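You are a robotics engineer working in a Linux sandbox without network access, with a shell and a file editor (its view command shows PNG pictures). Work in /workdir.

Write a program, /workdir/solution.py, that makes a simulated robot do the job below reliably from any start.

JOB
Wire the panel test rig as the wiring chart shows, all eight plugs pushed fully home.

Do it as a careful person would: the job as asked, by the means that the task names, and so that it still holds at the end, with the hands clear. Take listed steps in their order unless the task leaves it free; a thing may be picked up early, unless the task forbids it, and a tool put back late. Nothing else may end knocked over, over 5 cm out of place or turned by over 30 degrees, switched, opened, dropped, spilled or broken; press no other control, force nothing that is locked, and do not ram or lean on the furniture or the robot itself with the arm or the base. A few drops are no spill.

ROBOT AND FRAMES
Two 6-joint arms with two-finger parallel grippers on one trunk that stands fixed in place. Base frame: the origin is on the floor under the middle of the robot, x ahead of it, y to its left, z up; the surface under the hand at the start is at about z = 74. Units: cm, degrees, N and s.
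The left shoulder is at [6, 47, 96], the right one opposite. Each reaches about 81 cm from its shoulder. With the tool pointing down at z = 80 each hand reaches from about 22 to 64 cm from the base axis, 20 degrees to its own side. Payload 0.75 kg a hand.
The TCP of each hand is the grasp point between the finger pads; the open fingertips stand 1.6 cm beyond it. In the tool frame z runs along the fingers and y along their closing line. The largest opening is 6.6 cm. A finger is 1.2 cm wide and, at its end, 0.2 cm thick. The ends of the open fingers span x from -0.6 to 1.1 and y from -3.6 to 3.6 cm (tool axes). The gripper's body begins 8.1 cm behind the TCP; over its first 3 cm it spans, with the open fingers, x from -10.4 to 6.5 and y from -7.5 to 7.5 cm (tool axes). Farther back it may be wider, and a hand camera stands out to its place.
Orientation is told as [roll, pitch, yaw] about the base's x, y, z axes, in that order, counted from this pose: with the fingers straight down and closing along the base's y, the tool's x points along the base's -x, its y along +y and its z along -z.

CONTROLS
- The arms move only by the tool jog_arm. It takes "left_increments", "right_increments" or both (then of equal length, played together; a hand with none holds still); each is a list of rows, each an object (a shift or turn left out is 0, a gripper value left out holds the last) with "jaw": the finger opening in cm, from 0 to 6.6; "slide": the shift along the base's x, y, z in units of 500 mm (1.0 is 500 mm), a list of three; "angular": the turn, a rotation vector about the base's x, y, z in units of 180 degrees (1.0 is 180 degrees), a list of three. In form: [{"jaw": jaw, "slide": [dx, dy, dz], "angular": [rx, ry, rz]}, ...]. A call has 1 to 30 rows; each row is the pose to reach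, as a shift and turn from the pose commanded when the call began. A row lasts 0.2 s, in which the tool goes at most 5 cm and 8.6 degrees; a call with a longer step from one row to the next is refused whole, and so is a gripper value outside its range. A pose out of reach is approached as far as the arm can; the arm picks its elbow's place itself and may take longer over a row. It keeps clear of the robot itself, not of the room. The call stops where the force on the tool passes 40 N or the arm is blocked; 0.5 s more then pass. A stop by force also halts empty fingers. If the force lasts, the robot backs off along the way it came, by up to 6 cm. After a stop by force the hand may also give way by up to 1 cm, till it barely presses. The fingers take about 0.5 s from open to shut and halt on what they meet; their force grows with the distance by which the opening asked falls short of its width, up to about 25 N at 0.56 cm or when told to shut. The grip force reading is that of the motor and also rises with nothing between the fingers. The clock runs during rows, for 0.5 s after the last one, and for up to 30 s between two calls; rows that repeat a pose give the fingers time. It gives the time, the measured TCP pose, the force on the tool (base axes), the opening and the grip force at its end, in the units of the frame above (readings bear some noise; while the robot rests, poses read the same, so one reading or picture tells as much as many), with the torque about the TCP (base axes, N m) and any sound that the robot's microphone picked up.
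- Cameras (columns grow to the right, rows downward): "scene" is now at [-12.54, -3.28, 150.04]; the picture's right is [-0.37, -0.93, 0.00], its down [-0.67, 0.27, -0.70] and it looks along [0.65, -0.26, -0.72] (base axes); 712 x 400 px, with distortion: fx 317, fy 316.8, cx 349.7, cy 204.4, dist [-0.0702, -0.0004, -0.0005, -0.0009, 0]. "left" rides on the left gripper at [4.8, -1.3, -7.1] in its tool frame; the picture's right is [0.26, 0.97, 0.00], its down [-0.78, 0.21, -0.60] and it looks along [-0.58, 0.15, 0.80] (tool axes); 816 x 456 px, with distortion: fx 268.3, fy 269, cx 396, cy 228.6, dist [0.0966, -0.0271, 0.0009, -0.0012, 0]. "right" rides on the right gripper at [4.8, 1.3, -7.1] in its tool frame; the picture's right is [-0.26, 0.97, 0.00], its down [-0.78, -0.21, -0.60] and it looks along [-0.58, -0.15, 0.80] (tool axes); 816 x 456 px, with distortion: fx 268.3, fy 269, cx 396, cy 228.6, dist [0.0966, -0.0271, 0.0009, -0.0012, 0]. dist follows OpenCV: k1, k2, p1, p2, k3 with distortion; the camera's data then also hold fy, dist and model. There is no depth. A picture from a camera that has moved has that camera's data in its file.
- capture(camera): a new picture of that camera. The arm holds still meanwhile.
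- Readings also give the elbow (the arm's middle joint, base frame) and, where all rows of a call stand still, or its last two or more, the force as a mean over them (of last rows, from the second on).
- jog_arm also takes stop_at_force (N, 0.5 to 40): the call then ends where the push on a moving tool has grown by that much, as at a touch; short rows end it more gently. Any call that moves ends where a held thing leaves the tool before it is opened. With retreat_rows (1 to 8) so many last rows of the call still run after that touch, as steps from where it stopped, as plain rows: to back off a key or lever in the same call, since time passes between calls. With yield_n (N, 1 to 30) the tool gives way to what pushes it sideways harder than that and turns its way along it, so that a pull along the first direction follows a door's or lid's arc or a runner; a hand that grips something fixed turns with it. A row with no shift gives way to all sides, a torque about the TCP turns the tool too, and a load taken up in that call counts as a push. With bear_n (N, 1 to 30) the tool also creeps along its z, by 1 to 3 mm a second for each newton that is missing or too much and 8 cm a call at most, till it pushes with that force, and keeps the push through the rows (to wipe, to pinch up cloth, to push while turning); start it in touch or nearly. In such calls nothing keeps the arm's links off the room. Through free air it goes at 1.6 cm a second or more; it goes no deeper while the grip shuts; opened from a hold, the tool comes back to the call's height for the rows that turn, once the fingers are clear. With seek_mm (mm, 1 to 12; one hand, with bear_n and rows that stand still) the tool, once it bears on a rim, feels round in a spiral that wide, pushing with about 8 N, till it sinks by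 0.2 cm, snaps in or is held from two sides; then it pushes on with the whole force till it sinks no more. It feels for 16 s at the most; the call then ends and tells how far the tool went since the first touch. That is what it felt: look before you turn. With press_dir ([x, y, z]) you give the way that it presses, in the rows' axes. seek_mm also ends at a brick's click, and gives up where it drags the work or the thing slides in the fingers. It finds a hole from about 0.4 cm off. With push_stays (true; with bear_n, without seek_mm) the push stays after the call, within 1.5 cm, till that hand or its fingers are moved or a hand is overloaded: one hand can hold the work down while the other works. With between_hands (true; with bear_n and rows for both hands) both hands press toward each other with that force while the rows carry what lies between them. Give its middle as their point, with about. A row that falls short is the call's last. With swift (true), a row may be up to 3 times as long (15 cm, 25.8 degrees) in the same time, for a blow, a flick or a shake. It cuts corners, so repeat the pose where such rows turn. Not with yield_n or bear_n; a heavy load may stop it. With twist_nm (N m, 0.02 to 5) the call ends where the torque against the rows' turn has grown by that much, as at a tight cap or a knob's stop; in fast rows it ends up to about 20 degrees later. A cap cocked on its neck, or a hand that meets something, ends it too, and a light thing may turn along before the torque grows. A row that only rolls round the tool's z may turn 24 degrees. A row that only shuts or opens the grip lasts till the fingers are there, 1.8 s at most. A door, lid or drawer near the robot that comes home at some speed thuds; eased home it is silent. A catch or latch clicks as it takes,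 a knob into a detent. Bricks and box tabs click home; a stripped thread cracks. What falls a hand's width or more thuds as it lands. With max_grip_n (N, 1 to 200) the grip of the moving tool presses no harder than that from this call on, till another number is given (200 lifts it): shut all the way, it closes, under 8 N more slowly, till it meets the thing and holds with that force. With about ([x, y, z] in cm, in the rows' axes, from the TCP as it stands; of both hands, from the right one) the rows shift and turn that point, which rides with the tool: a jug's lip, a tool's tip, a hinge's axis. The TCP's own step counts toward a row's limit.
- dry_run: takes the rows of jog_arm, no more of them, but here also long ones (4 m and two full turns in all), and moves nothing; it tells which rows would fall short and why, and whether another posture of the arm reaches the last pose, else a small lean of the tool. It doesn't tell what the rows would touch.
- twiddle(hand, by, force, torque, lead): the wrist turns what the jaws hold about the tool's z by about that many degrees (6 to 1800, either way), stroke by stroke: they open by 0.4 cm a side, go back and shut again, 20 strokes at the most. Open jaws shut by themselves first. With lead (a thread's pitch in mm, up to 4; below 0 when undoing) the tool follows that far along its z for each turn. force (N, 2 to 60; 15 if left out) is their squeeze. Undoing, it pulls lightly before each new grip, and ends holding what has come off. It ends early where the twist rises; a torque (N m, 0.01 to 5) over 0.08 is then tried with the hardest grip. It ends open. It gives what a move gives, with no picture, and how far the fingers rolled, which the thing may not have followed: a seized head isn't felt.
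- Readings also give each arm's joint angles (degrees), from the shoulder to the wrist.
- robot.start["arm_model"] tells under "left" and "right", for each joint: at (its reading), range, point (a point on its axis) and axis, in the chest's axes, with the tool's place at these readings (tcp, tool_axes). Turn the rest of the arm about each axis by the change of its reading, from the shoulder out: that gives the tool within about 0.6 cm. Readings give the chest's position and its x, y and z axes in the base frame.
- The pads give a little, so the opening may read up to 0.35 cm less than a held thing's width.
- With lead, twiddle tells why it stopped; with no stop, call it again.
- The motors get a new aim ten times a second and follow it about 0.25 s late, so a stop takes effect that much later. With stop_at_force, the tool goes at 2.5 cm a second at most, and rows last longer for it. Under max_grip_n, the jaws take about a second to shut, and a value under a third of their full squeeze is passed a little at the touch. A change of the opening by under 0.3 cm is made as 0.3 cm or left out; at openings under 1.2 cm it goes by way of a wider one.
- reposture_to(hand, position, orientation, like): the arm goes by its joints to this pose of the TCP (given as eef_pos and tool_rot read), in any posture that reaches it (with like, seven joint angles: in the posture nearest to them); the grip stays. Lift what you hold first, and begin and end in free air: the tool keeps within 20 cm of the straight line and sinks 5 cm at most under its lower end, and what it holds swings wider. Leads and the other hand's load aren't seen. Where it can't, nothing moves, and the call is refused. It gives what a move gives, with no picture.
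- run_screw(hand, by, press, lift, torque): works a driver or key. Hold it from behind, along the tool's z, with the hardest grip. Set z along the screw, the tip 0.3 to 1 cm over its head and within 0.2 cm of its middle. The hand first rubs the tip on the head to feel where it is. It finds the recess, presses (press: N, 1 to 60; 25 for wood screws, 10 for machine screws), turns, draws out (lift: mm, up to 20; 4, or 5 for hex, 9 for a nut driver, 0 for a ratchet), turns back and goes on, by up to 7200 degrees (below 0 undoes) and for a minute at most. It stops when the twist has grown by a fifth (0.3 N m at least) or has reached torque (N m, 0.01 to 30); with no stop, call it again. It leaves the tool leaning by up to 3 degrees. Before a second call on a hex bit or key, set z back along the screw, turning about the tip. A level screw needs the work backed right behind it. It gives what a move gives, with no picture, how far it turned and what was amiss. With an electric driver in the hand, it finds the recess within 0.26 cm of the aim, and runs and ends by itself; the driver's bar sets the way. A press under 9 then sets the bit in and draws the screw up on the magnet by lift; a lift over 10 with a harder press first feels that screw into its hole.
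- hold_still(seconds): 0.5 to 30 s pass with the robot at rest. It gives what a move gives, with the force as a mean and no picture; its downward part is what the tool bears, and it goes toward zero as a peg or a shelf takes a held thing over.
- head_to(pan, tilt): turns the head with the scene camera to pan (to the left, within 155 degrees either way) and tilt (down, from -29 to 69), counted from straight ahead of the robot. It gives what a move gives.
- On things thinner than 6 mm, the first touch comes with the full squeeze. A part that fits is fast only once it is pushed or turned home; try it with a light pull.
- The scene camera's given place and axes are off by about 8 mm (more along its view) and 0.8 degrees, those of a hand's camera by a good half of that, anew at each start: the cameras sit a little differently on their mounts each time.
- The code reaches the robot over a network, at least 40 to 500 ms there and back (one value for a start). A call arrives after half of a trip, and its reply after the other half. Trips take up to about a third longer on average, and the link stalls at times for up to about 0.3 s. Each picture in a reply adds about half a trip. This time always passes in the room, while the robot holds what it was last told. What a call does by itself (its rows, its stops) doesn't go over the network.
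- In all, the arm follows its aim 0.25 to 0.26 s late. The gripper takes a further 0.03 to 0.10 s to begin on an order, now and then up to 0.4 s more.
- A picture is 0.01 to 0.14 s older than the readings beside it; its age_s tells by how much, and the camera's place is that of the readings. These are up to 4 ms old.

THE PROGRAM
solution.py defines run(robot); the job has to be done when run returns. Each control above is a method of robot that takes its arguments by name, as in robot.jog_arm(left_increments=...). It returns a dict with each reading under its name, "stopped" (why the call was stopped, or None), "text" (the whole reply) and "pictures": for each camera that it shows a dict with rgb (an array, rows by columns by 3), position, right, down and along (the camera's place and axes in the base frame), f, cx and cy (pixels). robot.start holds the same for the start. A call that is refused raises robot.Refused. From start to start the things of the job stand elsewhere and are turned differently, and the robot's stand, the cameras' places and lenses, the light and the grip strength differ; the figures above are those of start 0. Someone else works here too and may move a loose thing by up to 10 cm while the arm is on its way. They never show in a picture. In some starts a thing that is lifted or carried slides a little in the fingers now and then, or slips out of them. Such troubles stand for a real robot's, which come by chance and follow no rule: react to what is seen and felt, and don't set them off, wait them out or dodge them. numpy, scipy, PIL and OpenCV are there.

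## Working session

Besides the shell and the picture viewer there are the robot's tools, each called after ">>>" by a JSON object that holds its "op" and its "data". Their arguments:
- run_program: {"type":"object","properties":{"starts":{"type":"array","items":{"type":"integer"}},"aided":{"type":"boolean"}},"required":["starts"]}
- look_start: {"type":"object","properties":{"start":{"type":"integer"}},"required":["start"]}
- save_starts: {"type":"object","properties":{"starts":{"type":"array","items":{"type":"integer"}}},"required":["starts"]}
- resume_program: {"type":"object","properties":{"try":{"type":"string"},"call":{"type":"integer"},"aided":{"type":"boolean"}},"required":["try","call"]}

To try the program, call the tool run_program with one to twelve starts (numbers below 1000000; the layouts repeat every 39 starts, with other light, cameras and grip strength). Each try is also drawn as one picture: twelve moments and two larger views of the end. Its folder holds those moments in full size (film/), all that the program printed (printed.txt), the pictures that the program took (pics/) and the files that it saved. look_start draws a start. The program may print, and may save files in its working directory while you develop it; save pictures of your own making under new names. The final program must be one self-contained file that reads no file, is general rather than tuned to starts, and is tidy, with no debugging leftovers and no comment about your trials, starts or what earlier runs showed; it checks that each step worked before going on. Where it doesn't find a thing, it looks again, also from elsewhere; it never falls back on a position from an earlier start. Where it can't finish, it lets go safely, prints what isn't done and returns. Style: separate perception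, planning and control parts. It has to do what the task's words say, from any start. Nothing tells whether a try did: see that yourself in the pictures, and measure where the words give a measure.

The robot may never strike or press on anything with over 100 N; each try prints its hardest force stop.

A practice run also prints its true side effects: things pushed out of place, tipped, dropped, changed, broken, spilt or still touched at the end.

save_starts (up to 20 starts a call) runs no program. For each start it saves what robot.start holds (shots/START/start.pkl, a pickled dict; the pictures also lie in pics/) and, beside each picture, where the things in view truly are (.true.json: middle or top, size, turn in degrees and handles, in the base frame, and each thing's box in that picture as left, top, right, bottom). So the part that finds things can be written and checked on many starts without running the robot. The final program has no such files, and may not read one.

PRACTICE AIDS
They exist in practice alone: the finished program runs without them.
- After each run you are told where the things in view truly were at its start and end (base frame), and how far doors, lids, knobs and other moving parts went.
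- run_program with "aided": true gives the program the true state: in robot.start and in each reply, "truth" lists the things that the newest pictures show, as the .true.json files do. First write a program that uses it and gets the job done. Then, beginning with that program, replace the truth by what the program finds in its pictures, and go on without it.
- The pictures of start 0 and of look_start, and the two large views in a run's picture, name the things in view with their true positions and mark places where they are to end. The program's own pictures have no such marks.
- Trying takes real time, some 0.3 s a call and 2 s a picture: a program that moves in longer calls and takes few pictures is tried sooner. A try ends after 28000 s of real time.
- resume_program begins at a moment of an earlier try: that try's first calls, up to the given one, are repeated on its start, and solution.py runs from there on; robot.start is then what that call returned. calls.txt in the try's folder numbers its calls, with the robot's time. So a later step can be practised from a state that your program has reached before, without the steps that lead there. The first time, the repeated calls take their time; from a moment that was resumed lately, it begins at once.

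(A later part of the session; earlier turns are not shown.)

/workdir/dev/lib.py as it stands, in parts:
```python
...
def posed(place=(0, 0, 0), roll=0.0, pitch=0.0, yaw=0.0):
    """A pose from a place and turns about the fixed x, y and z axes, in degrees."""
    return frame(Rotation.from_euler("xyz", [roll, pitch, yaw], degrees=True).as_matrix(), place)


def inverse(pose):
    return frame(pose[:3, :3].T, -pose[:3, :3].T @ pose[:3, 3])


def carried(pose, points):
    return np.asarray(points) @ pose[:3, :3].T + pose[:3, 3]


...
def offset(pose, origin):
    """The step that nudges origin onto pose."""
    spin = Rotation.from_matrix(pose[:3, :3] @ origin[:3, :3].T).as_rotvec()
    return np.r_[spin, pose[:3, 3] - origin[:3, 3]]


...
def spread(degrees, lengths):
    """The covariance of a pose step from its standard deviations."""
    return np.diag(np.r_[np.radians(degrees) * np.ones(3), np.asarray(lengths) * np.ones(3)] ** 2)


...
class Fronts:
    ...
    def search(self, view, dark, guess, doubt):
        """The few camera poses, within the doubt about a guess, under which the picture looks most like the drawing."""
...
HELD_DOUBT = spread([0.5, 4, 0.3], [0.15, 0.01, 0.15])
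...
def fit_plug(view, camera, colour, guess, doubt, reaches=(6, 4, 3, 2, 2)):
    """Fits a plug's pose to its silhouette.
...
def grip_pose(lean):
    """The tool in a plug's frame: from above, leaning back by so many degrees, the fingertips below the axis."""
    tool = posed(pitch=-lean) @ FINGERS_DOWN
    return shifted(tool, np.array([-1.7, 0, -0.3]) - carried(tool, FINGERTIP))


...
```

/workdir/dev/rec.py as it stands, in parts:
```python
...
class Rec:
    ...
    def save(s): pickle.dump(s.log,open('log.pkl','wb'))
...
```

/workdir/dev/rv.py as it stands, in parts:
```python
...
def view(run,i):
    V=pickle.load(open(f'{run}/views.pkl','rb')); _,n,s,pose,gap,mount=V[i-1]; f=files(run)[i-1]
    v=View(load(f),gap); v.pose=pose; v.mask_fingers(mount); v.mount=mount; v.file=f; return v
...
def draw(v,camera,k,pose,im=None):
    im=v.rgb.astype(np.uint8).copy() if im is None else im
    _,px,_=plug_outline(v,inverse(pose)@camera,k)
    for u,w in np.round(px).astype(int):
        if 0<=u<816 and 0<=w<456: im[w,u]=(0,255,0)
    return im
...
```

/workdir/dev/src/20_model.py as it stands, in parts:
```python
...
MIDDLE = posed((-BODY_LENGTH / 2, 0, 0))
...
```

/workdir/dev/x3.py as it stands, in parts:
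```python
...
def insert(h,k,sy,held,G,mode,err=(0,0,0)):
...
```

```bash
cd /workdir; cat > dev/t19.py <<'E'
import sys,re; sys.path.insert(0,'dev')
from rv import *
def held_views(pat):
    for rn in sorted(glob.glob(f'runs/{pat}*')):
        for l in open(rn+'/printed.txt'):
            if l.startswith('MOVE'): k,lean=l.split()[1],int(l.split()[4])
            g=re.search(r'pic(\d+) \w like',l)
            if g: pic=int(g[1])
            if 'held change' in l: yield rn,pic,k,lean
def rel(a,b): d=offset(inverse(b@MIDDLE)@a@MIDDLE,np.eye(4)); tip=carried(inverse(b)@a,[1,0,0])-[1,0,0]; return np.array([np.degrees(d[1]),tip[0],tip[2]])
if __name__=='__main__':
  rng=np.random.default_rng(1); ims=[]
  for rn,pic,k,lean in list(held_views('014'))+list(held_views('015_start11'))+list(held_views('015_start0')):
    v=view(rn,pic); nom=inverse(grip_pose(lean)); a,qa=fit_plug(v,v.mount,k,nom,HELD_DOUBT,(10,6,4,3,2,2))
    W=spread([0.5, 12, 0.3], [0.5, 0.01, 0.4]); b,qb=fit_plug(v,v.mount,k,a,W); o=''
    for t in range(5):
        g=a@MIDDLE@posed((rng.uniform(-.6,.6),0,rng.uniform(-.4,.4)),pitch=rng.uniform(-15,15))@inverse(MIDDLE); c,qc=fit_plug(v,v.mount,k,g,W,(24,16,10,6,4,3,2,2)); o+=' %.2f/q%.2f'%(np.abs(rel(c,b)[1:]).max(),qc)
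    print(rn[5:],pic,k,'q%.2f'%qa,rel(a,nom),'wide q%.2f'%qb,rel(b,a),o)
    if rn.endswith('11') or k=='white': ims.append(draw(v,v.mount,k,a)[::-1,::-1][130:330,290:540])
  while len(ims)%4: ims.append(0*ims[0])
  Image.fromarray(np.vstack([np.hstack(ims[i:i+4]) for i in range(0,len(ims),4)])).resize((1500,300*len(ims)//4),Image.LANCZOS).save('view/a.png')
E
python3 dev/t19.py
```

```text
014_start37 10 red q1.00 [-0.14 -0.11 -0.12] wide q1.00 [ 0. -0. -0.]  0.01/q1.00 0.02/q1.00 0.01/q1.00 0.01/q1.00 0.01/q1.00
014_start37 15 white q0.91 [ 1.72 -0.27 -0.26] wide q0.91 [ 0.3  -0.02  0.  ]  0.01/q0.91 0.00/q0.91 0.01/q0.91 0.00/q0.91 0.00/q0.91
014_start37 35 blue q0.99 [-0.01  0.09  0.11] wide q0.99 [-0.11  0.    0.  ]  0.01/q0.99 0.00/q0.99 0.02/q0.99 0.02/q0.99 0.01/q0.99
014_start37 36 blue q0.98 [-2.17  0.07  0.24] wide q0.98 [-0.07 -0.    0.01]  0.01/q0.98 0.01/q0.98 0.01/q0.98 0.00/q0.98 0.00/q0.98
014_start37 41 blue q1.00 [-0.88 -0.15 -0.1 ] wide q1.00 [ 0.04 -0.   -0.  ]  0.00/q1.00 0.00/q1.00 0.00/q1.00 0.01/q1.00 0.01/q1.00
014_start37 46 red q1.00 [ 0.61 -0.13 -0.18] wide q1.00 [ 0.09 -0.   -0.  ]  0.01/q1.00 0.00/q1.00 0.00/q1.00 0.01/q1.00 0.00/q1.00
014_start37 60 yellow q1.00 [-0.32 -0.13 -0.  ] wide q1.00 [ 0.2  -0.02  0.01]  0.01/q1.00 0.01/q1.00 0.01/q1.00 0.00/q1.00 0.00/q1.00
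014_start37 65 yellow q1.00 [ 0.09 -0.04 -0.  ] wide q1.00 [-0.07 -0.01  0.01]  0.01/q1.00 0.02/q1.00 0.01/q1.00 0.01/q1.00 0.00/q1.00
014_start37 66 yellow q1.00 [-6.58 -0.06  0.34] wide q1.00 [-0.91 -0.01  0.04]  0.02/q1.00 0.01/q1.00 0.02/q1.00 0.01/q1.00 0.01/q1.00
014_start37 71 white q0.73 [ 1.67 -0.19 -0.24] wide q0.77 [ 0.02 -0.01  0.01]  0.00/q0.76 0.71/q0.60 0.71/q0.61 0.72/q0.63 0.71/q0.61
015_start11 10 red q1.00 [ 0.55 -0.13 -0.18] wide q1.00 [-0.24  0.01 -0.  ]  0.01/q1.00 0.01/q1.00 0.00/q1.00 0.01/q1.00 0.00/q1.00
015_start11 15 white q0.22 [ 0.79 -0.02 -0.03] wide q0.33 [ 2.62 -0.25  0.14]  0.42/q0.73 0.53/q0.49 0.42/q0.75 0.42/q0.74 0.42/q0.72
015_start11 32 blue q0.98 [ 0.09 -0.26 -0.19] wide q0.98 [-0.4   0.01  0.  ]  0.02/q0.98 0.02/q0.98 0.02/q0.98 0.01/q0.97 0.01/q0.97
015_start11 37 blue q0.12 [0.77 0.04 0.02] wide q0.19 [ 2.62 -0.28  0.18]  0.52/q0.96 0.52/q0.96 0.52/q0.97 0.92/q0.24 0.52/q0.97
015_start11 48 red q1.00 [ 0.23 -0.27 -0.25] wide q1.00 [ 0.17 -0.01 -0.  ]  0.02/q1.00 0.00/q1.00 0.01/q1.00 0.00/q1.00 0.01/q1.00
015_start11 68 yellow q1.00 [ 1.42 -0.07 -0.14] wide q1.00 [ 0.01 -0.   -0.  ]  0.05/q1.00 0.01/q1.00 0.00/q1.00 0.01/q1.00 0.03/q1.00
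015_start11 112 white q0.58 [ 0.73 -0.29 -0.13] wide q0.60 [ 0.32 -0.04  0.03]  0.95/q0.55 0.94/q0.55 0.01/q0.60 0.94/q0.54 0.95/q0.55
015_start0 10 red q1.00 [ 0.45 -0.23 -0.29] wide q1.00 [-0.23  0.01 -0.  ]  0.01/q1.00 0.00/q1.00 0.01/q1.00 0.02/q1.00 0.01/q1.00
015_start0 15 white q0.24 [-1.87  0.04  0.23] wide q0.29 [ 0.23 -0.15  0.09]  0.46/q0.59 0.43/q0.57 0.43/q0.56 0.46/q0.60 0.44/q0.57
015_start0 41 blue q1.00 [-2.89 -0.14 -0.1 ] wide q1.00 [-0.37  0.02 -0.  ]  0.00/q1.00 0.01/q1.00 0.01/q1.00 0.00/q1.00 0.02/q1.00
015_start0 46 blue q0.97 [-0.47 -0.23 -0.15] wide q0.97 [-0.17  0.    0.01]  0.01/q0.98 0.01/q0.98 0.01/q0.99 0.01/q0.97 0.00/q0.97
015_start0 111 yellow q1.00 [-2.61 -0.01  0.04] wide q1.00 [-0.25  0.01  0.  ]  0.01/q1.00 0.00/q1.00 0.01/q1.00 0.01/q1.00 0.01/q1.00
015_start0 116 yellow q1.00 [ 0.45 -0.24 -0.25] wide q1.00 [-0.11 -0.01  0.  ]  0.01/q1.00 0.01/q1.00 0.01/q1.00 0.01/q1.00 0.01/q1.00
015_start0 121 white q0.17 [-5.18  0.01  0.39] wide q0.62 [-6.39 -0.47  0.37]  0.00/q0.62 0.02/q0.61 0.02/q0.62 0.01/q0.60 0.02/q0.63
015_start0 122 white q0.70 [ 3.78 -0.26 -0.34] wide q0.72 [ 0.39 -0.03  0.01]  0.01/q0.70 0.00/q0.71 0.00/q0.71 0.01/q0.71 0.00/q0.71
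```

View /workdir/view/a.png

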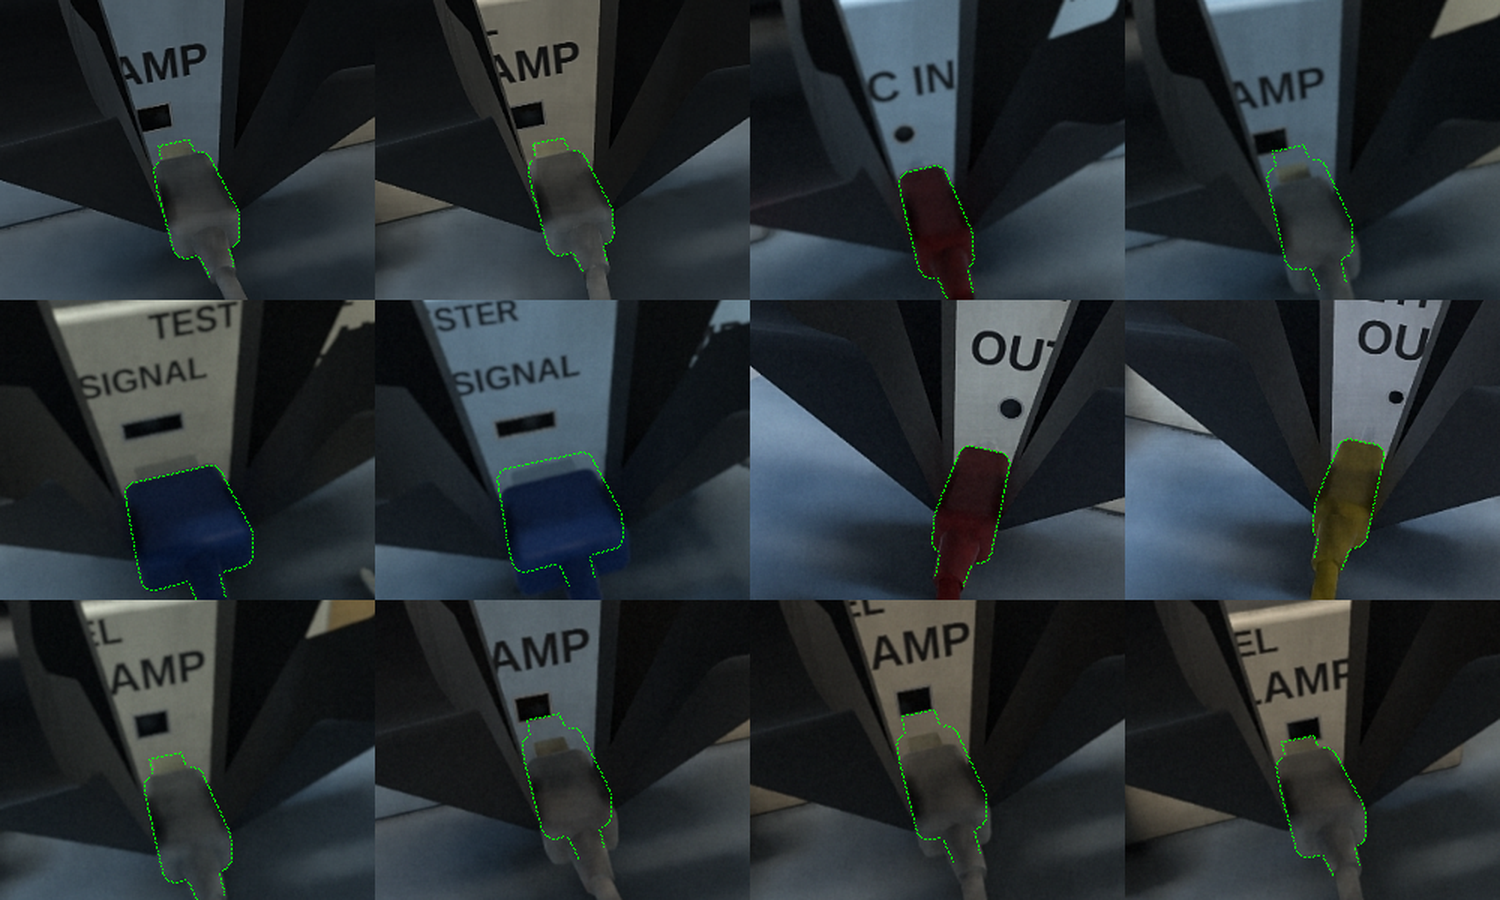

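```bash
cd /workdir && ls dev dev/src && wc -l dev/src/* && cat dev/build.sh && cat dev/src/10_head.py dev/src/20_model.py dev/src/30_view.py
```

```text
dev:
D37.pkl
base.py
blob.py
brief.sh
build.sh
dbg.py
e1.py
e2.py
e3.py
e4.py
fing.py
font.pkl
layouts.pkl
lib.py
loc.py
m0.pkl
m1.pkl
mkfont.py
mkfont2.py
mktpl.py
mont.py
mosaic.py
mosaic2.py
mountcal.py
plot.py
plug.py
poses.pkl
rec.py
rv.py
sfm.py
shotposes.pkl
src
sum.py
t1.py
t10.py
t11.py
t12.py
t13.py
t14.py
t15.py
t16.py
t17.py
t18.py
t19.py
t2.py
t3.py
t4.py
t5.py
t6.py
t7.py
t8.py
t9.py
tpl.py
x0.py
x1.py
x2.py
x3.py
x4.py

dev/src:
10_head.py
20_model.py
30_view.py
32_plugs.py
34_board.py
40_arm.py
45_plan.py
50_hand.py
55_job.py
   89 dev/src/10_head.py
  136 dev/src/20_model.py
  244 dev/src/30_view.py
   70 dev/src/32_plugs.py
  102 dev/src/34_board.py
  118 dev/src/40_arm.py
  167 dev/src/45_plan.py
  169 dev/src/50_hand.py
  244 dev/src/55_job.py
 1339 total
#!/bin/bash
# build.sh [extra files]: library parts + extras -> solution.py ; library alone -> dev/lib.py
cd /workdir
cat dev/src/[1-5]*.py > dev/lib.py
cat dev/lib.py "$@" > solution.py
python3 -c "import ast;ast.parse(open('solution.py').read())"
"""Wires the panel test rig: four leads, eight plugs, each pushed home.

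Lengths are in cm.  All work is planned in the rig's frame: the origin is on the board, in
the plane of the four box fronts and in the middle of the rig; x points into the boxes, y to
the left, z up.  A plug's frame has its origin at the front of the body, x along the tip.
"""
import itertools
from collections import Counter, namedtuple

import cv2
import numpy as np
from scipy.spatial.transform import Rotation


# ======================================================================================
# Geometry
# ======================================================================================

def turn(vector):
    """The rotation matrix of a rotation vector in radians."""
    return cv2.Rodrigues(np.asarray(vector, float))[0]


def frame(rotation=np.eye(3), place=(0, 0, 0)):
    pose = np.eye(4)
    pose[:3, :3], pose[:3, 3] = rotation, place
    return pose


def posed(place=(0, 0, 0), roll=0.0, pitch=0.0, yaw=0.0):
    """A pose from a place and turns about the fixed x, y and z axes, in degrees."""
    return frame(Rotation.from_euler("xyz", [roll, pitch, yaw], degrees=True).as_matrix(), place)


def inverse(pose):
    return frame(pose[:3, :3].T, -pose[:3, :3].T @ pose[:3, 3])


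def carried(pose, points):
    return np.asarray(points) @ pose[:3, :3].T + pose[:3, 3]


def shifted(pose, shift):
    return frame(pose[:3, :3], pose[:3, 3] + shift)


def nudged(pose, step):
    """The pose turned about its own origin by step[:3] and shifted by step[3:]."""
    return frame(turn(step[:3]) @ pose[:3, :3], pose[:3, 3] + step[3:])


def offset(pose, origin):
    """The step that nudges origin onto pose."""
    spin = Rotation.from_matrix(pose[:3, :3] @ origin[:3, :3].T).as_rotvec()
    return np.r_[spin, pose[:3, 3] - origin[:3, 3]]


def apart(pose, other):
    return np.linalg.norm(pose[:3, 3] - other[:3, 3])


def hinge(axis, point, angle):
    rotation = turn(axis * angle)
    return frame(rotation, point - rotation @ point)


def heading(pose):
    """Where the pose's x axis points, in degrees about z."""
    return np.degrees(np.arctan2(pose[1, 0], pose[0, 0]))


def spread(degrees, lengths):
    """The covariance of a pose step from its standard deviations."""
    return np.diag(np.r_[np.radians(degrees) * np.ones(3), np.asarray(lengths) * np.ones(3)] ** 2)


def disc(size):
    return cv2.getStructuringElement(cv2.MORPH_ELLIPSE, (int(size) | 1,) * 2)


def blurred(image, sigma):
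    return cv2.GaussianBlur(image, (0, 0), sigma)


def sampled(image, pixels, border=0.0):
    """The image's values at an array of pixel places (rows by columns by 2)."""
    return cv2.remap(image, pixels.astype(np.float32), None, cv2.INTER_LINEAR, borderValue=border)


# ======================================================================================
# The equipment
# ======================================================================================

# Body width and height; the tip's length, width and height; whether the tip is round; the mix of
# red, green and blue in which the plug stands out most; whether the tip stands out in it as well.
Kind = namedtuple("Kind", "width height tip round mix pale")
KINDS = {
    "red": Kind(1.3, 1.3, (1.0, 0.55, 0.55), True, (1.0, -0.6, -0.4), False),
    "yellow": Kind(1.2, 1.2, (1.4, 0.35, 0.35), True, (0.5, 0.5, -1.0), False),
    "blue": Kind(2.6, 1.2, (0.9, 1.7, 0.48), False, (-0.3, -0.7, 1.0), False),
    "white": Kind(1.6, 1.2, (0.9, 0.9, 0.75), False, (1.3, 0.0, -0.95), True),
}
BODY_LENGTH, BODY_ROUNDING = 2.8, 0.3
SLEEVE_LENGTH, SLEEVE_RADII = 1.0, (0.37, 0.255)
MIDDLE = posed((-BODY_LENGTH / 2, 0, 0))

# The wiring chart: the two sockets that each lead joins, with their y, the left one first.
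CHART = {
    "red": (("supply OUT", 27.5), ("tester DC IN", 9.0)),
    "yellow": (("keypad OUT", 17.5), ("tester KEYS", 3.8)),
    "blue": (("tester SIGNAL", -1.8), ("panel SIGNAL", -18.0)),
    "white": (("tester LAMP", -7.2), ("panel LAMP", -25.0)),
}
SOCKET_HEIGHT = 3.2
SOCKET_SIZES = {"red": (0.66, 0.66), "yellow": (0.44, 0.44), "blue": (1.9, 0.6), "white": (1.04, 0.84)}
BOX_HEIGHT = 7.6

# The print on the box fronts: text, y of its middle, z of its foot, height of its letters.
LABELS = (
    ("12 V SUPPLY", 27.5, 6.41, 0.69), ("OUT", 27.5, 4.45, 0.943),
    ("KEYPAD", 17.5, 5.89, 0.816), ("OUT", 17.5, 4.44, 0.943),
    ("PANEL TESTER", 1.0, 6.47, 0.572), ("DC IN", 8.98, 4.45, 0.943), ("KEYS", 3.8, 4.45, 0.943),
    ("SIGNAL", -1.8, 4.565, 0.708), ("LAMP", -7.2, 4.445, 0.943),
    ("TEST PANEL", -21.49, 5.955, 0.698), ("SIGNAL", -18.0, 4.555, 0.708), ("LAMP", -25.0, 4.435, 0.943),
)

# Its bold sans-serif letters, 50 units high: the advance, then the outlines.
FONT = {
    " ": (20.2,),
    "1": (40.4, "17,50 5,42 5,35 17,42 17,8 5,8 5,1 37,1 37,8 26,8 26,50"),
    "2": (40.4, "10,49 5,44 4,38 12,37 16,43 23,43 27,37 23,30 6,14 3,7 3,1 37,1 37,8 14,8 17,14 33,28 36,38 "
                "33,47 25,51 16,51"),
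    "A": (52.5, "19,50 1,1 11,1 15,14 35,14 39,1 49,1 31,50", "25,43 32,21 18,21"),
    "C": (52.5, "21,51 11,48 5,40 2,28 3,15 8,7 15,2 26,0 34,1 42,5 49,14 41,17 34,9 27,8 20,9 15,14 12,21 12,33 "
                "17,40 24,43 33,43 40,35 48,38 44,45 38,49 31,51"),
    "D": (52.5, "4,50 4,1 29,1 40,6 45,13 48,21 48,32 44,41 39,46 30,50",
          "14,43 25,43 34,38 38,27 35,14 27,8 14,8"),
    "E": (48.5, "4,50 4,1 45,1 45,9 14,9 14,22 41,22 41,30 14,30 14,43 43,43 43,50"),
    "G": (56.5, "15,49 7,44 2,33 2,20 6,9 14,3 24,0 37,1 51,7 51,27 29,27 29,19 42,19 42,12 27,7 17,11 12,26 "
                "17,40 28,44 35,42 41,36 50,39 43,47 35,51 25,51"),
    "I": (20.2, "4,50 4,1 14,1 14,50"),
    "K": (52.5, "49,50 37,50 14,28 14,50 4,50 4,1 14,1 14,19 20,24 39,1 51,1 27,30"),
    "L": (44.4, "4,50 4,1 41,1 41,9 14,9 14,50"),
    "M": (60.5, "4,50 4,1 13,1 13,40 25,1 33,1 45,40 45,1 54,1 54,50 41,50 29,13 18,50"),
    "N": (52.5, "4,50 4,1 13,1 13,39 34,1 47,1 47,50 38,50 38,12 16,50"),
    "O": (56.5, "17,50 8,45 4,36 2,25 4,14 10,5 19,1 30,0 39,2 46,7 51,16 53,27 50,38 44,46 37,50 27,51",
          "23,43 33,43 41,36 42,21 36,9 22,8 14,16 12,30 16,39"),
    "P": (48.5, "4,50 4,1 14,1 14,18 33,19 41,24 45,34 42,45 31,50", "14,43 29,43 35,38 34,30 29,26 14,26"),
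    "R": (52.5, "3,50 3,1 13,1 13,21 26,20 38,1 49,1 36,22 44,28 47,36 43,46 34,50",
          "13,43 31,43 36,39 36,33 32,28 13,28"),
    "S": (48.5, "14,50 8,48 4,43 4,32 11,25 31,20 35,15 32,9 25,8 16,9 11,15 1,13 7,4 14,1 26,0 35,2 42,7 45,16 "
                "42,23 36,28 16,32 13,38 19,44 28,43 33,38 43,39 38,48 30,51"),
    "T": (44.4, "0,50 0,43 16,43 16,1 26,1 26,43 42,43 42,50"),
    "U": (52.5, "47,50 37,50 37,16 33,9 26,8 18,9 14,15 14,50 4,50 4,14 10,4 18,1 29,0 37,2 44,7 47,16"),
    "V": (48.5, "0,50 18,1 29,1 47,50 36,50 23,9 10,50"),
    "Y": (48.5, "45,50 34,50 23,29 11,50 0,50 18,21 18,1 28,1 28,21"),
}
KERNING = {"PA": -5.4, "LY": -6.7, "L ": -1.3}

# One finger in the tool frame, with y counted outward from half the opening: the corners of
# its wedge (the first three are its tip), and the round knuckle above it.
WEDGE = np.array([[-0.2, 0, 1.56], [0.776, 0, 1.585], [0.754, 0.166, 1.662],
                  [-2.576, 0.67, -5.04], [2.631, 0.574, -4.498], [1.86, 2.527, -3.686]])
KNUCKLE = np.array([[1.66 + 1.03 * np.cos(a), y, -4.94 + 1.03 * np.sin(a)]
                    for a in np.linspace(0, 2 * np.pi, 12, endpoint=False) for y in (2.1, 2.7)]
                   + [[x, y, -7.0] for x in (-2.6, 2.0) for y in (0.8, 2.7)])
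FINGERTIP = np.array([0.29, 0.0, 1.6])
FINGERS_DOWN = frame(np.diag([-1.0, 1.0, -1.0]))
WIDE_OPEN = 6.6
SIDES = {"left": 1, "right": -1}
WRIST = 20.0                        # behind the TCP
PLATE_FRONT = 18.0                  # of the plate that the arms stand on, in the base frame


def nominal_mount(side):
    """The hand camera in the tool frame, as drawn."""
    sign = SIDES[side]
    along = np.array([-0.577, 0.153 * sign, 0.802])
    right = np.array([0.256 * sign, 0.967, 0.0])
    left_vectors, _, right_vectors = np.linalg.svd(np.stack([right, np.cross(along, right), along], 1))
    return frame(left_vectors @ right_vectors, [4.8, -1.3 * sign, -7.1])


def both_fingers(points, gap):
    return [(points + [0, gap / 2, 0]) * [1, sign, 1] for sign in (1, -1)]


HAND = np.concatenate(both_fingers(np.r_[WEDGE, (WEDGE[:3] + WEDGE[3:]) / 2, KNUCKLE], 3.0)
                      + [list(itertools.product((-10.4, 6.5), (-7.5, 7.5), (-8.1, -11.1)))])
HAND_BACK = np.array([[3, -5.5, -8], [3, 5.5, -8], [3, 0, -15.5]])


def plug_parts(colour):
    """Point clouds whose convex hulls are a plug's body, cable sleeve and tip."""
    kind = KINDS[colour]
    count = np.arange(400) + 0.5
    rise, spin = 1 - count / 200, count * 2.39996
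    ball = np.c_[np.sqrt(1 - rise ** 2) * np.cos(spin), np.sqrt(1 - rise ** 2) * np.sin(spin), rise]
    core = np.array([BODY_LENGTH, kind.width, kind.height]) / 2 - BODY_ROUNDING - 0.01
    body = np.sign(ball) * core + ball * BODY_ROUNDING - [BODY_LENGTH / 2, 0, 0]
    angles = np.linspace(0, 2 * np.pi, 32, endpoint=False)
    ring = np.c_[0 * angles, np.cos(angles), np.sin(angles)]
    sleeve = np.r_[ring * SLEEVE_RADII[0] - [BODY_LENGTH, 0, 0],
                   ring * SLEEVE_RADII[1] - [BODY_LENGTH + SLEEVE_LENGTH, 0, 0]]
    tip = np.array(list(itertools.product((0, 1), (-0.5, 0.5), (-0.5, 0.5)))) * kind.tip
    return body, sleeve, tip


PARTS = {colour: plug_parts(colour) for colour in KINDS}


def solids_of(plugs):
    return [carried(pose, part) for colour, pose in plugs for part in PARTS[colour]]


def lying(colour, x, y, yaw=0.0):
    """The pose of a plug that lies flat on the board."""
    return posed((x, y, KINDS[colour].height / 2), yaw=yaw)


def seated(y):
    """The pose of a plug that is home in the socket at y."""
    return posed((0, y, SOCKET_HEIGHT))


# ======================================================================================
# Perception
# ======================================================================================

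class View:
    """A picture from a hand camera, with its lens and the opening of the fingers in it."""

    ray_grids = {}

    def __init__(self, picture, gap):
        self.rgb = np.asarray(picture["rgb"], np.float32)
        self.grey = self.rgb.mean(2)
        self.focal = np.array([picture["f"], picture.get("fy", picture["f"])], float)
        self.centre = np.array([picture["cx"], picture["cy"]], float)
        self.lens = np.array(picture.get("dist", [0] * 5), float)
        self.gap = gap
        self.pose = None                                   # the camera in the rig's frame
        self.located = False                               # whether the box fronts bear that pose out
        self.clear = np.ones(self.grey.shape, np.float32)  # 0 where a finger is in the way

    def project(self, camera, points):
        """The pixels of points for a camera posed in their frame; far outside if not in view."""
        local = (np.asarray(points) - camera[:3, 3]) @ camera[:3, :3]
        depth = np.maximum(local[..., 2], 1e-3)
        x, y = local[..., 0] / depth, local[..., 1] / depth
        k1, k2, p1, p2, k3 = self.lens
        square = np.minimum(x * x + y * y, 4.0)
        radial = 1 + square * (k1 + square * (k2 + square * k3))
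        pixels = np.stack([x * radial + 2 * p1 * x * y + p2 * (square + 2 * x * x),
                           y * radial + 2 * p2 * x * y + p1 * (square + 2 * y * y)], -1) * self.focal + self.centre
        pixels[(local[..., 2] < 0.5) | (square > 3.2)] = -1e4
        return pixels

    def rays(self):
        """For each pixel, x and y of its ray at depth 1."""
        key = (*self.focal, *self.centre, *self.lens)
        if key not in View.ray_grids:
            matrix = np.array([[self.focal[0], 0, self.centre[0]], [0, self.focal[1], self.centre[1]], [0, 0, 1]])
            pixels = np.mgrid[:self.grey.shape[0], :self.grey.shape[1]][::-1].reshape(2, -1).T
            rays = cv2.undistortPointsIter(pixels[:, None].astype(float), matrix, self.lens, None, None, (3, 12, 1e-9))
            View.ray_grids[key] = rays.reshape(*self.grey.shape, 2).astype(np.float32)
        return View.ray_grids[key]

    def covered(self, camera, solids):
        """Which pixels the convex hulls of these point clouds cover."""
        scale, half = 280, 560
        canvas = np.zeros((2 * half, 2 * half), np.float32)
        for points in solids:
            local = carried(inverse(camera), points)
            flat = np.clip(local[:, :2] / np.maximum(local[:, 2:], 0.15), -50, 50) * scale + half
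            if local[:, 2].max() > 0.5:
                cv2.fillConvexPoly(canvas, cv2.convexHull(np.round(flat * 8).astype(np.int32)), 1.0, shift=3)
        return sampled(canvas, self.rays() * scale + half) > 0.5

    def mask_fingers(self, mount):
        self.clear = (~self.covered(mount, both_fingers(np.r_[WEDGE, KNUCKLE], self.gap))).astype(np.float32)

    def channel(self, colour):
        return blurred(self.rgb @ np.float32(KINDS[colour].mix), 0.7)


def find_edges(image, pixels, normals, reach):
    """How far along each normal the image falls most steeply, and by how much a pixel."""
    steps = np.arange(-reach - 1, reach + 1.01, 0.5)
    profile = sampled(image, pixels[:, None] + steps[None, :, None] * normals[:, None], float("nan"))
    fall, steps = profile[:, :-2] - profile[:, 2:], steps[1:-1]
    outside = np.isnan(fall).any(1)
    fall = np.nan_to_num(fall)
    best = (fall * np.exp(-0.5 * (steps / reach) ** 2))[:, 1:-1].argmax(1) + 1
    before, peak, after = (fall[np.arange(len(fall)), best + k] for k in (-1, 0, 1))
    between = np.clip(0.5 * (before - after) / np.minimum(before - 2 * peak + after, -1e-6), -1, 1)
    return steps[best] + 0.5 * between, np.where(outside, 0, np.maximum(peak, 0))


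def normals_of(tangents):
    return np.c_[tangents[:, 1], -tangents[:, 0]] / (np.linalg.norm(tangents, axis=1, keepdims=True) + 1e-12)


def normal_slopes(project, normals):
    """How far points move along their normals for each unit of a pose step."""
    still = project(np.zeros(6))
    return np.stack([((project(step) - still) * normals).sum(1) / 1e-4 for step in np.eye(6) * 1e-4], 1)


# ---- The camera on its hand, from the edges of the fingers ---------------------------

def finger_edges(gap, share):
    """Points on the fingers' edges, from the tip up to a share of their length, and their directions."""
    points, directions, middles = [], [], []
    for corners in both_fingers(WEDGE, gap):
        for first, second, begin, end, count in ((0, 3, 0.02, 0.85 * share, 40), (0, 1, 0.15, 0.85, 10),
                                                 (2, 5, 0.03, 0.7 * share, 40)):
            edge = corners[second] - corners[first]
            points.append(corners[first] + np.linspace(begin, end, count)[:, None] * edge)
            directions.append(np.tile(edge, (count, 1)))
            middles.append(np.tile(corners[[0, 1, 3, 5]].mean(0), (count, 1)))
    return [np.concatenate(part) for part in (points, directions, middles)]


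def fit_mount(views, side):
    """The camera in the frame of the fingers, and the share of their edges that agree with it."""
    drawn = mount = nominal_mount(side)
    images = [-np.log(blurred(view.grey, 0.9) + 25) for view in views]
    prior = np.linalg.inv(spread(0.45, 0.4))
    for reach, share in ((24, 0.45), (16, 0.6), (10, 0.8), (6, 1), (4, 1), (3, 1), (2, 1)):
        found = []
        for view, image in zip(views, images):
            points, directions, middles = finger_edges(view.gap, share)
            pixels = view.project(mount, points)
            normals = normals_of(view.project(mount, points + 0.01 * directions) - pixels)
            inward = view.project(mount, points + 0.05 * (middles - points)) - pixels
            normals *= -np.sign((normals * inward).sum(1))[:, None]
            slopes = normal_slopes(lambda step: view.project(nudged(mount, step), points), normals)
            found.append((slopes, *find_edges(image, pixels, normals, reach)))
        slopes, misses, strengths = (np.concatenate(part) for part in zip(*found))
        step = np.zeros(6)
        for width in np.geomspace(reach, max(reach / 5, 0.5), 6):
            weights = np.clip(strengths / 0.2, 0, 1) ** 2 / (1 + ((misses - slopes @ step) / width) ** 2) ** 2
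            weights /= 5 * max(width, 1) ** 2
            step = np.linalg.solve(slopes.T @ (slopes * weights[:, None]) + prior,
                                   slopes.T @ (weights * misses) + prior @ offset(drawn, mount))
        mount = nudged(mount, step)
    return mount, np.mean((np.abs(misses - slopes @ step) < 1) & (strengths > 0.05))


# ---- The camera in the rig's frame, from the print and the sockets -------------------

class Fronts:
    """A drawing of the box fronts, and ways to match a picture with it."""

    LEFT, TOP, CELL, SIZE = 32.0, 8.0, 0.01, (640, 6240)
    Level = namedtuple("Level", "cell ink points near")

    def __init__(self):
        drawing = np.zeros(self.SIZE, np.uint8)
        for outlines in itertools.chain(self.letters(), self.sockets()):
            cells = [np.round((([self.LEFT, self.TOP] - line) / self.CELL - 0.5) * 8) for line in outlines]
            cv2.fillPoly(drawing, [line.astype(np.int32) for line in cells], 255, shift=3)
        self.levels = {}
        for factor in (4, 8, 16):
            cell = self.CELL * factor
            ink = cv2.resize(drawing, None, fx=1 / factor, fy=1 / factor, interpolation=cv2.INTER_AREA)
            ink = ink.astype(np.float32) / 255
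            rows, columns = np.indices(ink.shape) + 0.5
            points = np.stack([0 * rows, self.LEFT - columns * cell, self.TOP - rows * cell], -1)
            near = cv2.dilate((ink > 0.1).astype(np.float32), disc(0.6 / cell))
            self.levels[factor] = self.Level(cell, ink, points, near)

    @staticmethod
    def letters():
        for text, middle, foot, height in LABELS:
            pens = np.cumsum([0] + [FONT[c][0] + KERNING.get(text[i:i + 2], 0) for i, c in enumerate(text)])
            for letter, pen in zip(text, pens - pens[-1] / 2):
                outlines = [np.array([point.split(",") for point in line.split()], float) for line in FONT[letter][1:]]
                yield [[middle, foot] + (line + [pen, 0]) * [-1, 1] * height / 50 for line in outlines]

    @staticmethod
    def sockets():
        angles = np.linspace(0, 2 * np.pi, 24, endpoint=False)
        circle, square = np.c_[np.cos(angles), np.sin(angles)], np.array([[1, 1], [1, -1], [-1, -1], [-1, 1]])
        for colour, ends in CHART.items():
            for _, y in ends:
                yield [[y, SOCKET_HEIGHT] + (circle if KINDS[colour].round else square) * SOCKET_SIZES[colour] / 2]

    @staticmethod
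    def darkness(view, hidden):
        """How much darker each pixel is than its surroundings, and where that can be trusted."""
        paper = cv2.morphologyEx(blurred(view.grey, 1.0), cv2.MORPH_CLOSE, disc(35))
        usable = cv2.erode(view.clear * ~hidden, disc(7), borderValue=0)
        return np.clip(1 - view.grey / np.maximum(paper, 1), 0, 1), usable

    def search(self, view, dark, guess, doubt):
        """The few camera poses, within the doubt about a guess, under which the picture looks most like the drawing."""
        level, wide = self.levels[16], np.minimum(2.5 * np.sqrt(np.diag(doubt)), [0.11, 0.11, 0.11, 13, 18, 5])
        if wide[3:].max() < 0.7:
            return [guess]
        depths, rolls, yaws = (step * np.arange(-(count := int(wide[axis] / step + 0.3)), count + 1)
                               for axis, step in ((3, 1.0), (0, 0.05), (2, 0.1)))
        pad = ((wide[:3:-1] + 0.5) / level.cell).astype(int)
        rows, columns = np.indices(np.array(level.ink.shape) + 2 * pad) - pad[:, None, None] + 0.5
        points = np.stack([0 * rows, self.LEFT - columns * level.cell, self.TOP - rows * level.cell], -1)
        pattern = (blurred(level.ink, 0.8) - blurred(level.ink, 4)).astype(np.float32)
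        found = []
        for depth, roll, yaw in itertools.product(depths, rolls, yaws):
            camera = nudged(guess, np.array([roll, 0, yaw, depth, 0, 0]))
            pixels = view.project(camera, points)
            usable = sampled(dark[1], pixels)
            seen = sampled(dark[0], pixels) * usable
            seen = (blurred(seen, 0.8) - blurred(seen, 4)) * usable
            energy = cv2.matchTemplate(seen ** 2, level.near, cv2.TM_CCORR)
            scores = cv2.matchTemplate(seen, pattern, cv2.TM_CCORR) / np.sqrt(np.maximum(energy, 0) + 2)
            down, right = (np.array(np.unravel_index(scores.argmax(), scores.shape)) - pad) * level.cell
            found.append((scores.max(), shifted(camera, [0, right, down])))
        return [camera for _, camera in sorted(found, key=lambda entry: -entry[0])[:4]]

    @staticmethod
    def as_seen(view, dark, camera, ink, points, near, cell):
        """The drawing, blurred as much as fits the picture best."""
        pixels = view.project(camera, points)
        chosen = (sampled(dark[1], pixels) > 0.99) & (near > 0)
        if chosen.sum() < 20:
            return ink
        seen, rays = sampled(dark[0], pixels)[chosen], points[chosen] - camera[:3, 3]
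        grain = np.median(rays @ camera[:3, 2]) / view.focal[0] / cell
        slant = min(np.median(np.linalg.norm(rays, axis=1) / np.linalg.norm(rays[:, :2], axis=1)), 3)
        options = [cv2.GaussianBlur(ink, (0, 0), sigmaX=max(size * grain, 0.5), sigmaY=max(size * grain * slant, 0.5))
                   for size in (0.45, 0.7, 1.0, 1.4)]
        return max(options, key=lambda option: option[chosen] @ seen / (np.linalg.norm(option[chosen]) + 1e-6))

    def align(self, view, dark, camera, expected, doubt):
        """Refines a camera pose; gives it with its covariance, the likeness and the ink seen (cm2)."""
        prior = np.linalg.inv(doubt)
        for factor, blur in ((16, 0.2), (8, 0.1), (4, 0.04)):
            whole = self.levels[factor]
            shown = np.flatnonzero((sampled(dark[1], view.project(camera, whole.points[::3, ::3])) > 0).any(0))
            if not len(shown):
                return camera, doubt, 0.0, 0.0
            part = np.s_[:, max(3 * shown[0] - 12, 0):3 * shown[-1] + 15]
            cell, points, near = whole.cell, whole.points[part], whole.near[part]
            ink = self.as_seen(view, dark, camera, whole.ink[part], points, near, cell)
            slope_z, slope_y = np.gradient(-ink / cell)
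            for _ in range(4):
                pixels = view.project(camera, points)
                usable = (sampled(dark[1], pixels) > 0.99) * near
                chosen, seen = usable > 0, sampled(dark[0], pixels)
                if (ink * usable).sum() * cell ** 2 < 0.1:
                    return camera, doubt, 0.0, 0.0
                real, drawn, along_y, along_z = (blurred(image * usable, blur / cell)[chosen]
                                                 for image in (seen, ink, slope_y, slope_z))
                misses = real / max(real @ drawn / (drawn @ drawn), 0.3) - drawn
                rays = points[chosen] - camera[:3, 3]
                pulls = np.c_[-(along_y * rays[:, 1] + along_z * rays[:, 2]) / rays[:, 0], along_y, along_z]
                slopes = np.c_[np.cross(rays, pulls), pulls]
                local = np.zeros(usable.shape, np.float32)
                local[chosen] = misses ** 2
                local = (blurred(local, 0.25 / cell) / np.maximum(blurred(usable, 0.25 / cell), 1e-3))[chosen]
                noise = max(np.median(local), 1e-4)
                density = view.focal.prod() * np.abs(rays[:, 0]) / np.maximum(rays @ camera[:3, 2], 1) ** 3
                weights = np.minimum(density, blur ** -2) * cell ** 2 / (30 * noise) / (1 + (local / (4 * noise)) ** 2)
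                covariance = np.linalg.inv(slopes.T @ (slopes * weights[:, None]) + prior)
                camera = nudged(camera, covariance @ (slopes.T @ (weights * misses) + prior @ offset(expected, camera)))
        return camera, covariance, np.corrcoef(real, drawn)[0, 1], (ink * usable).sum() * cell ** 2
```

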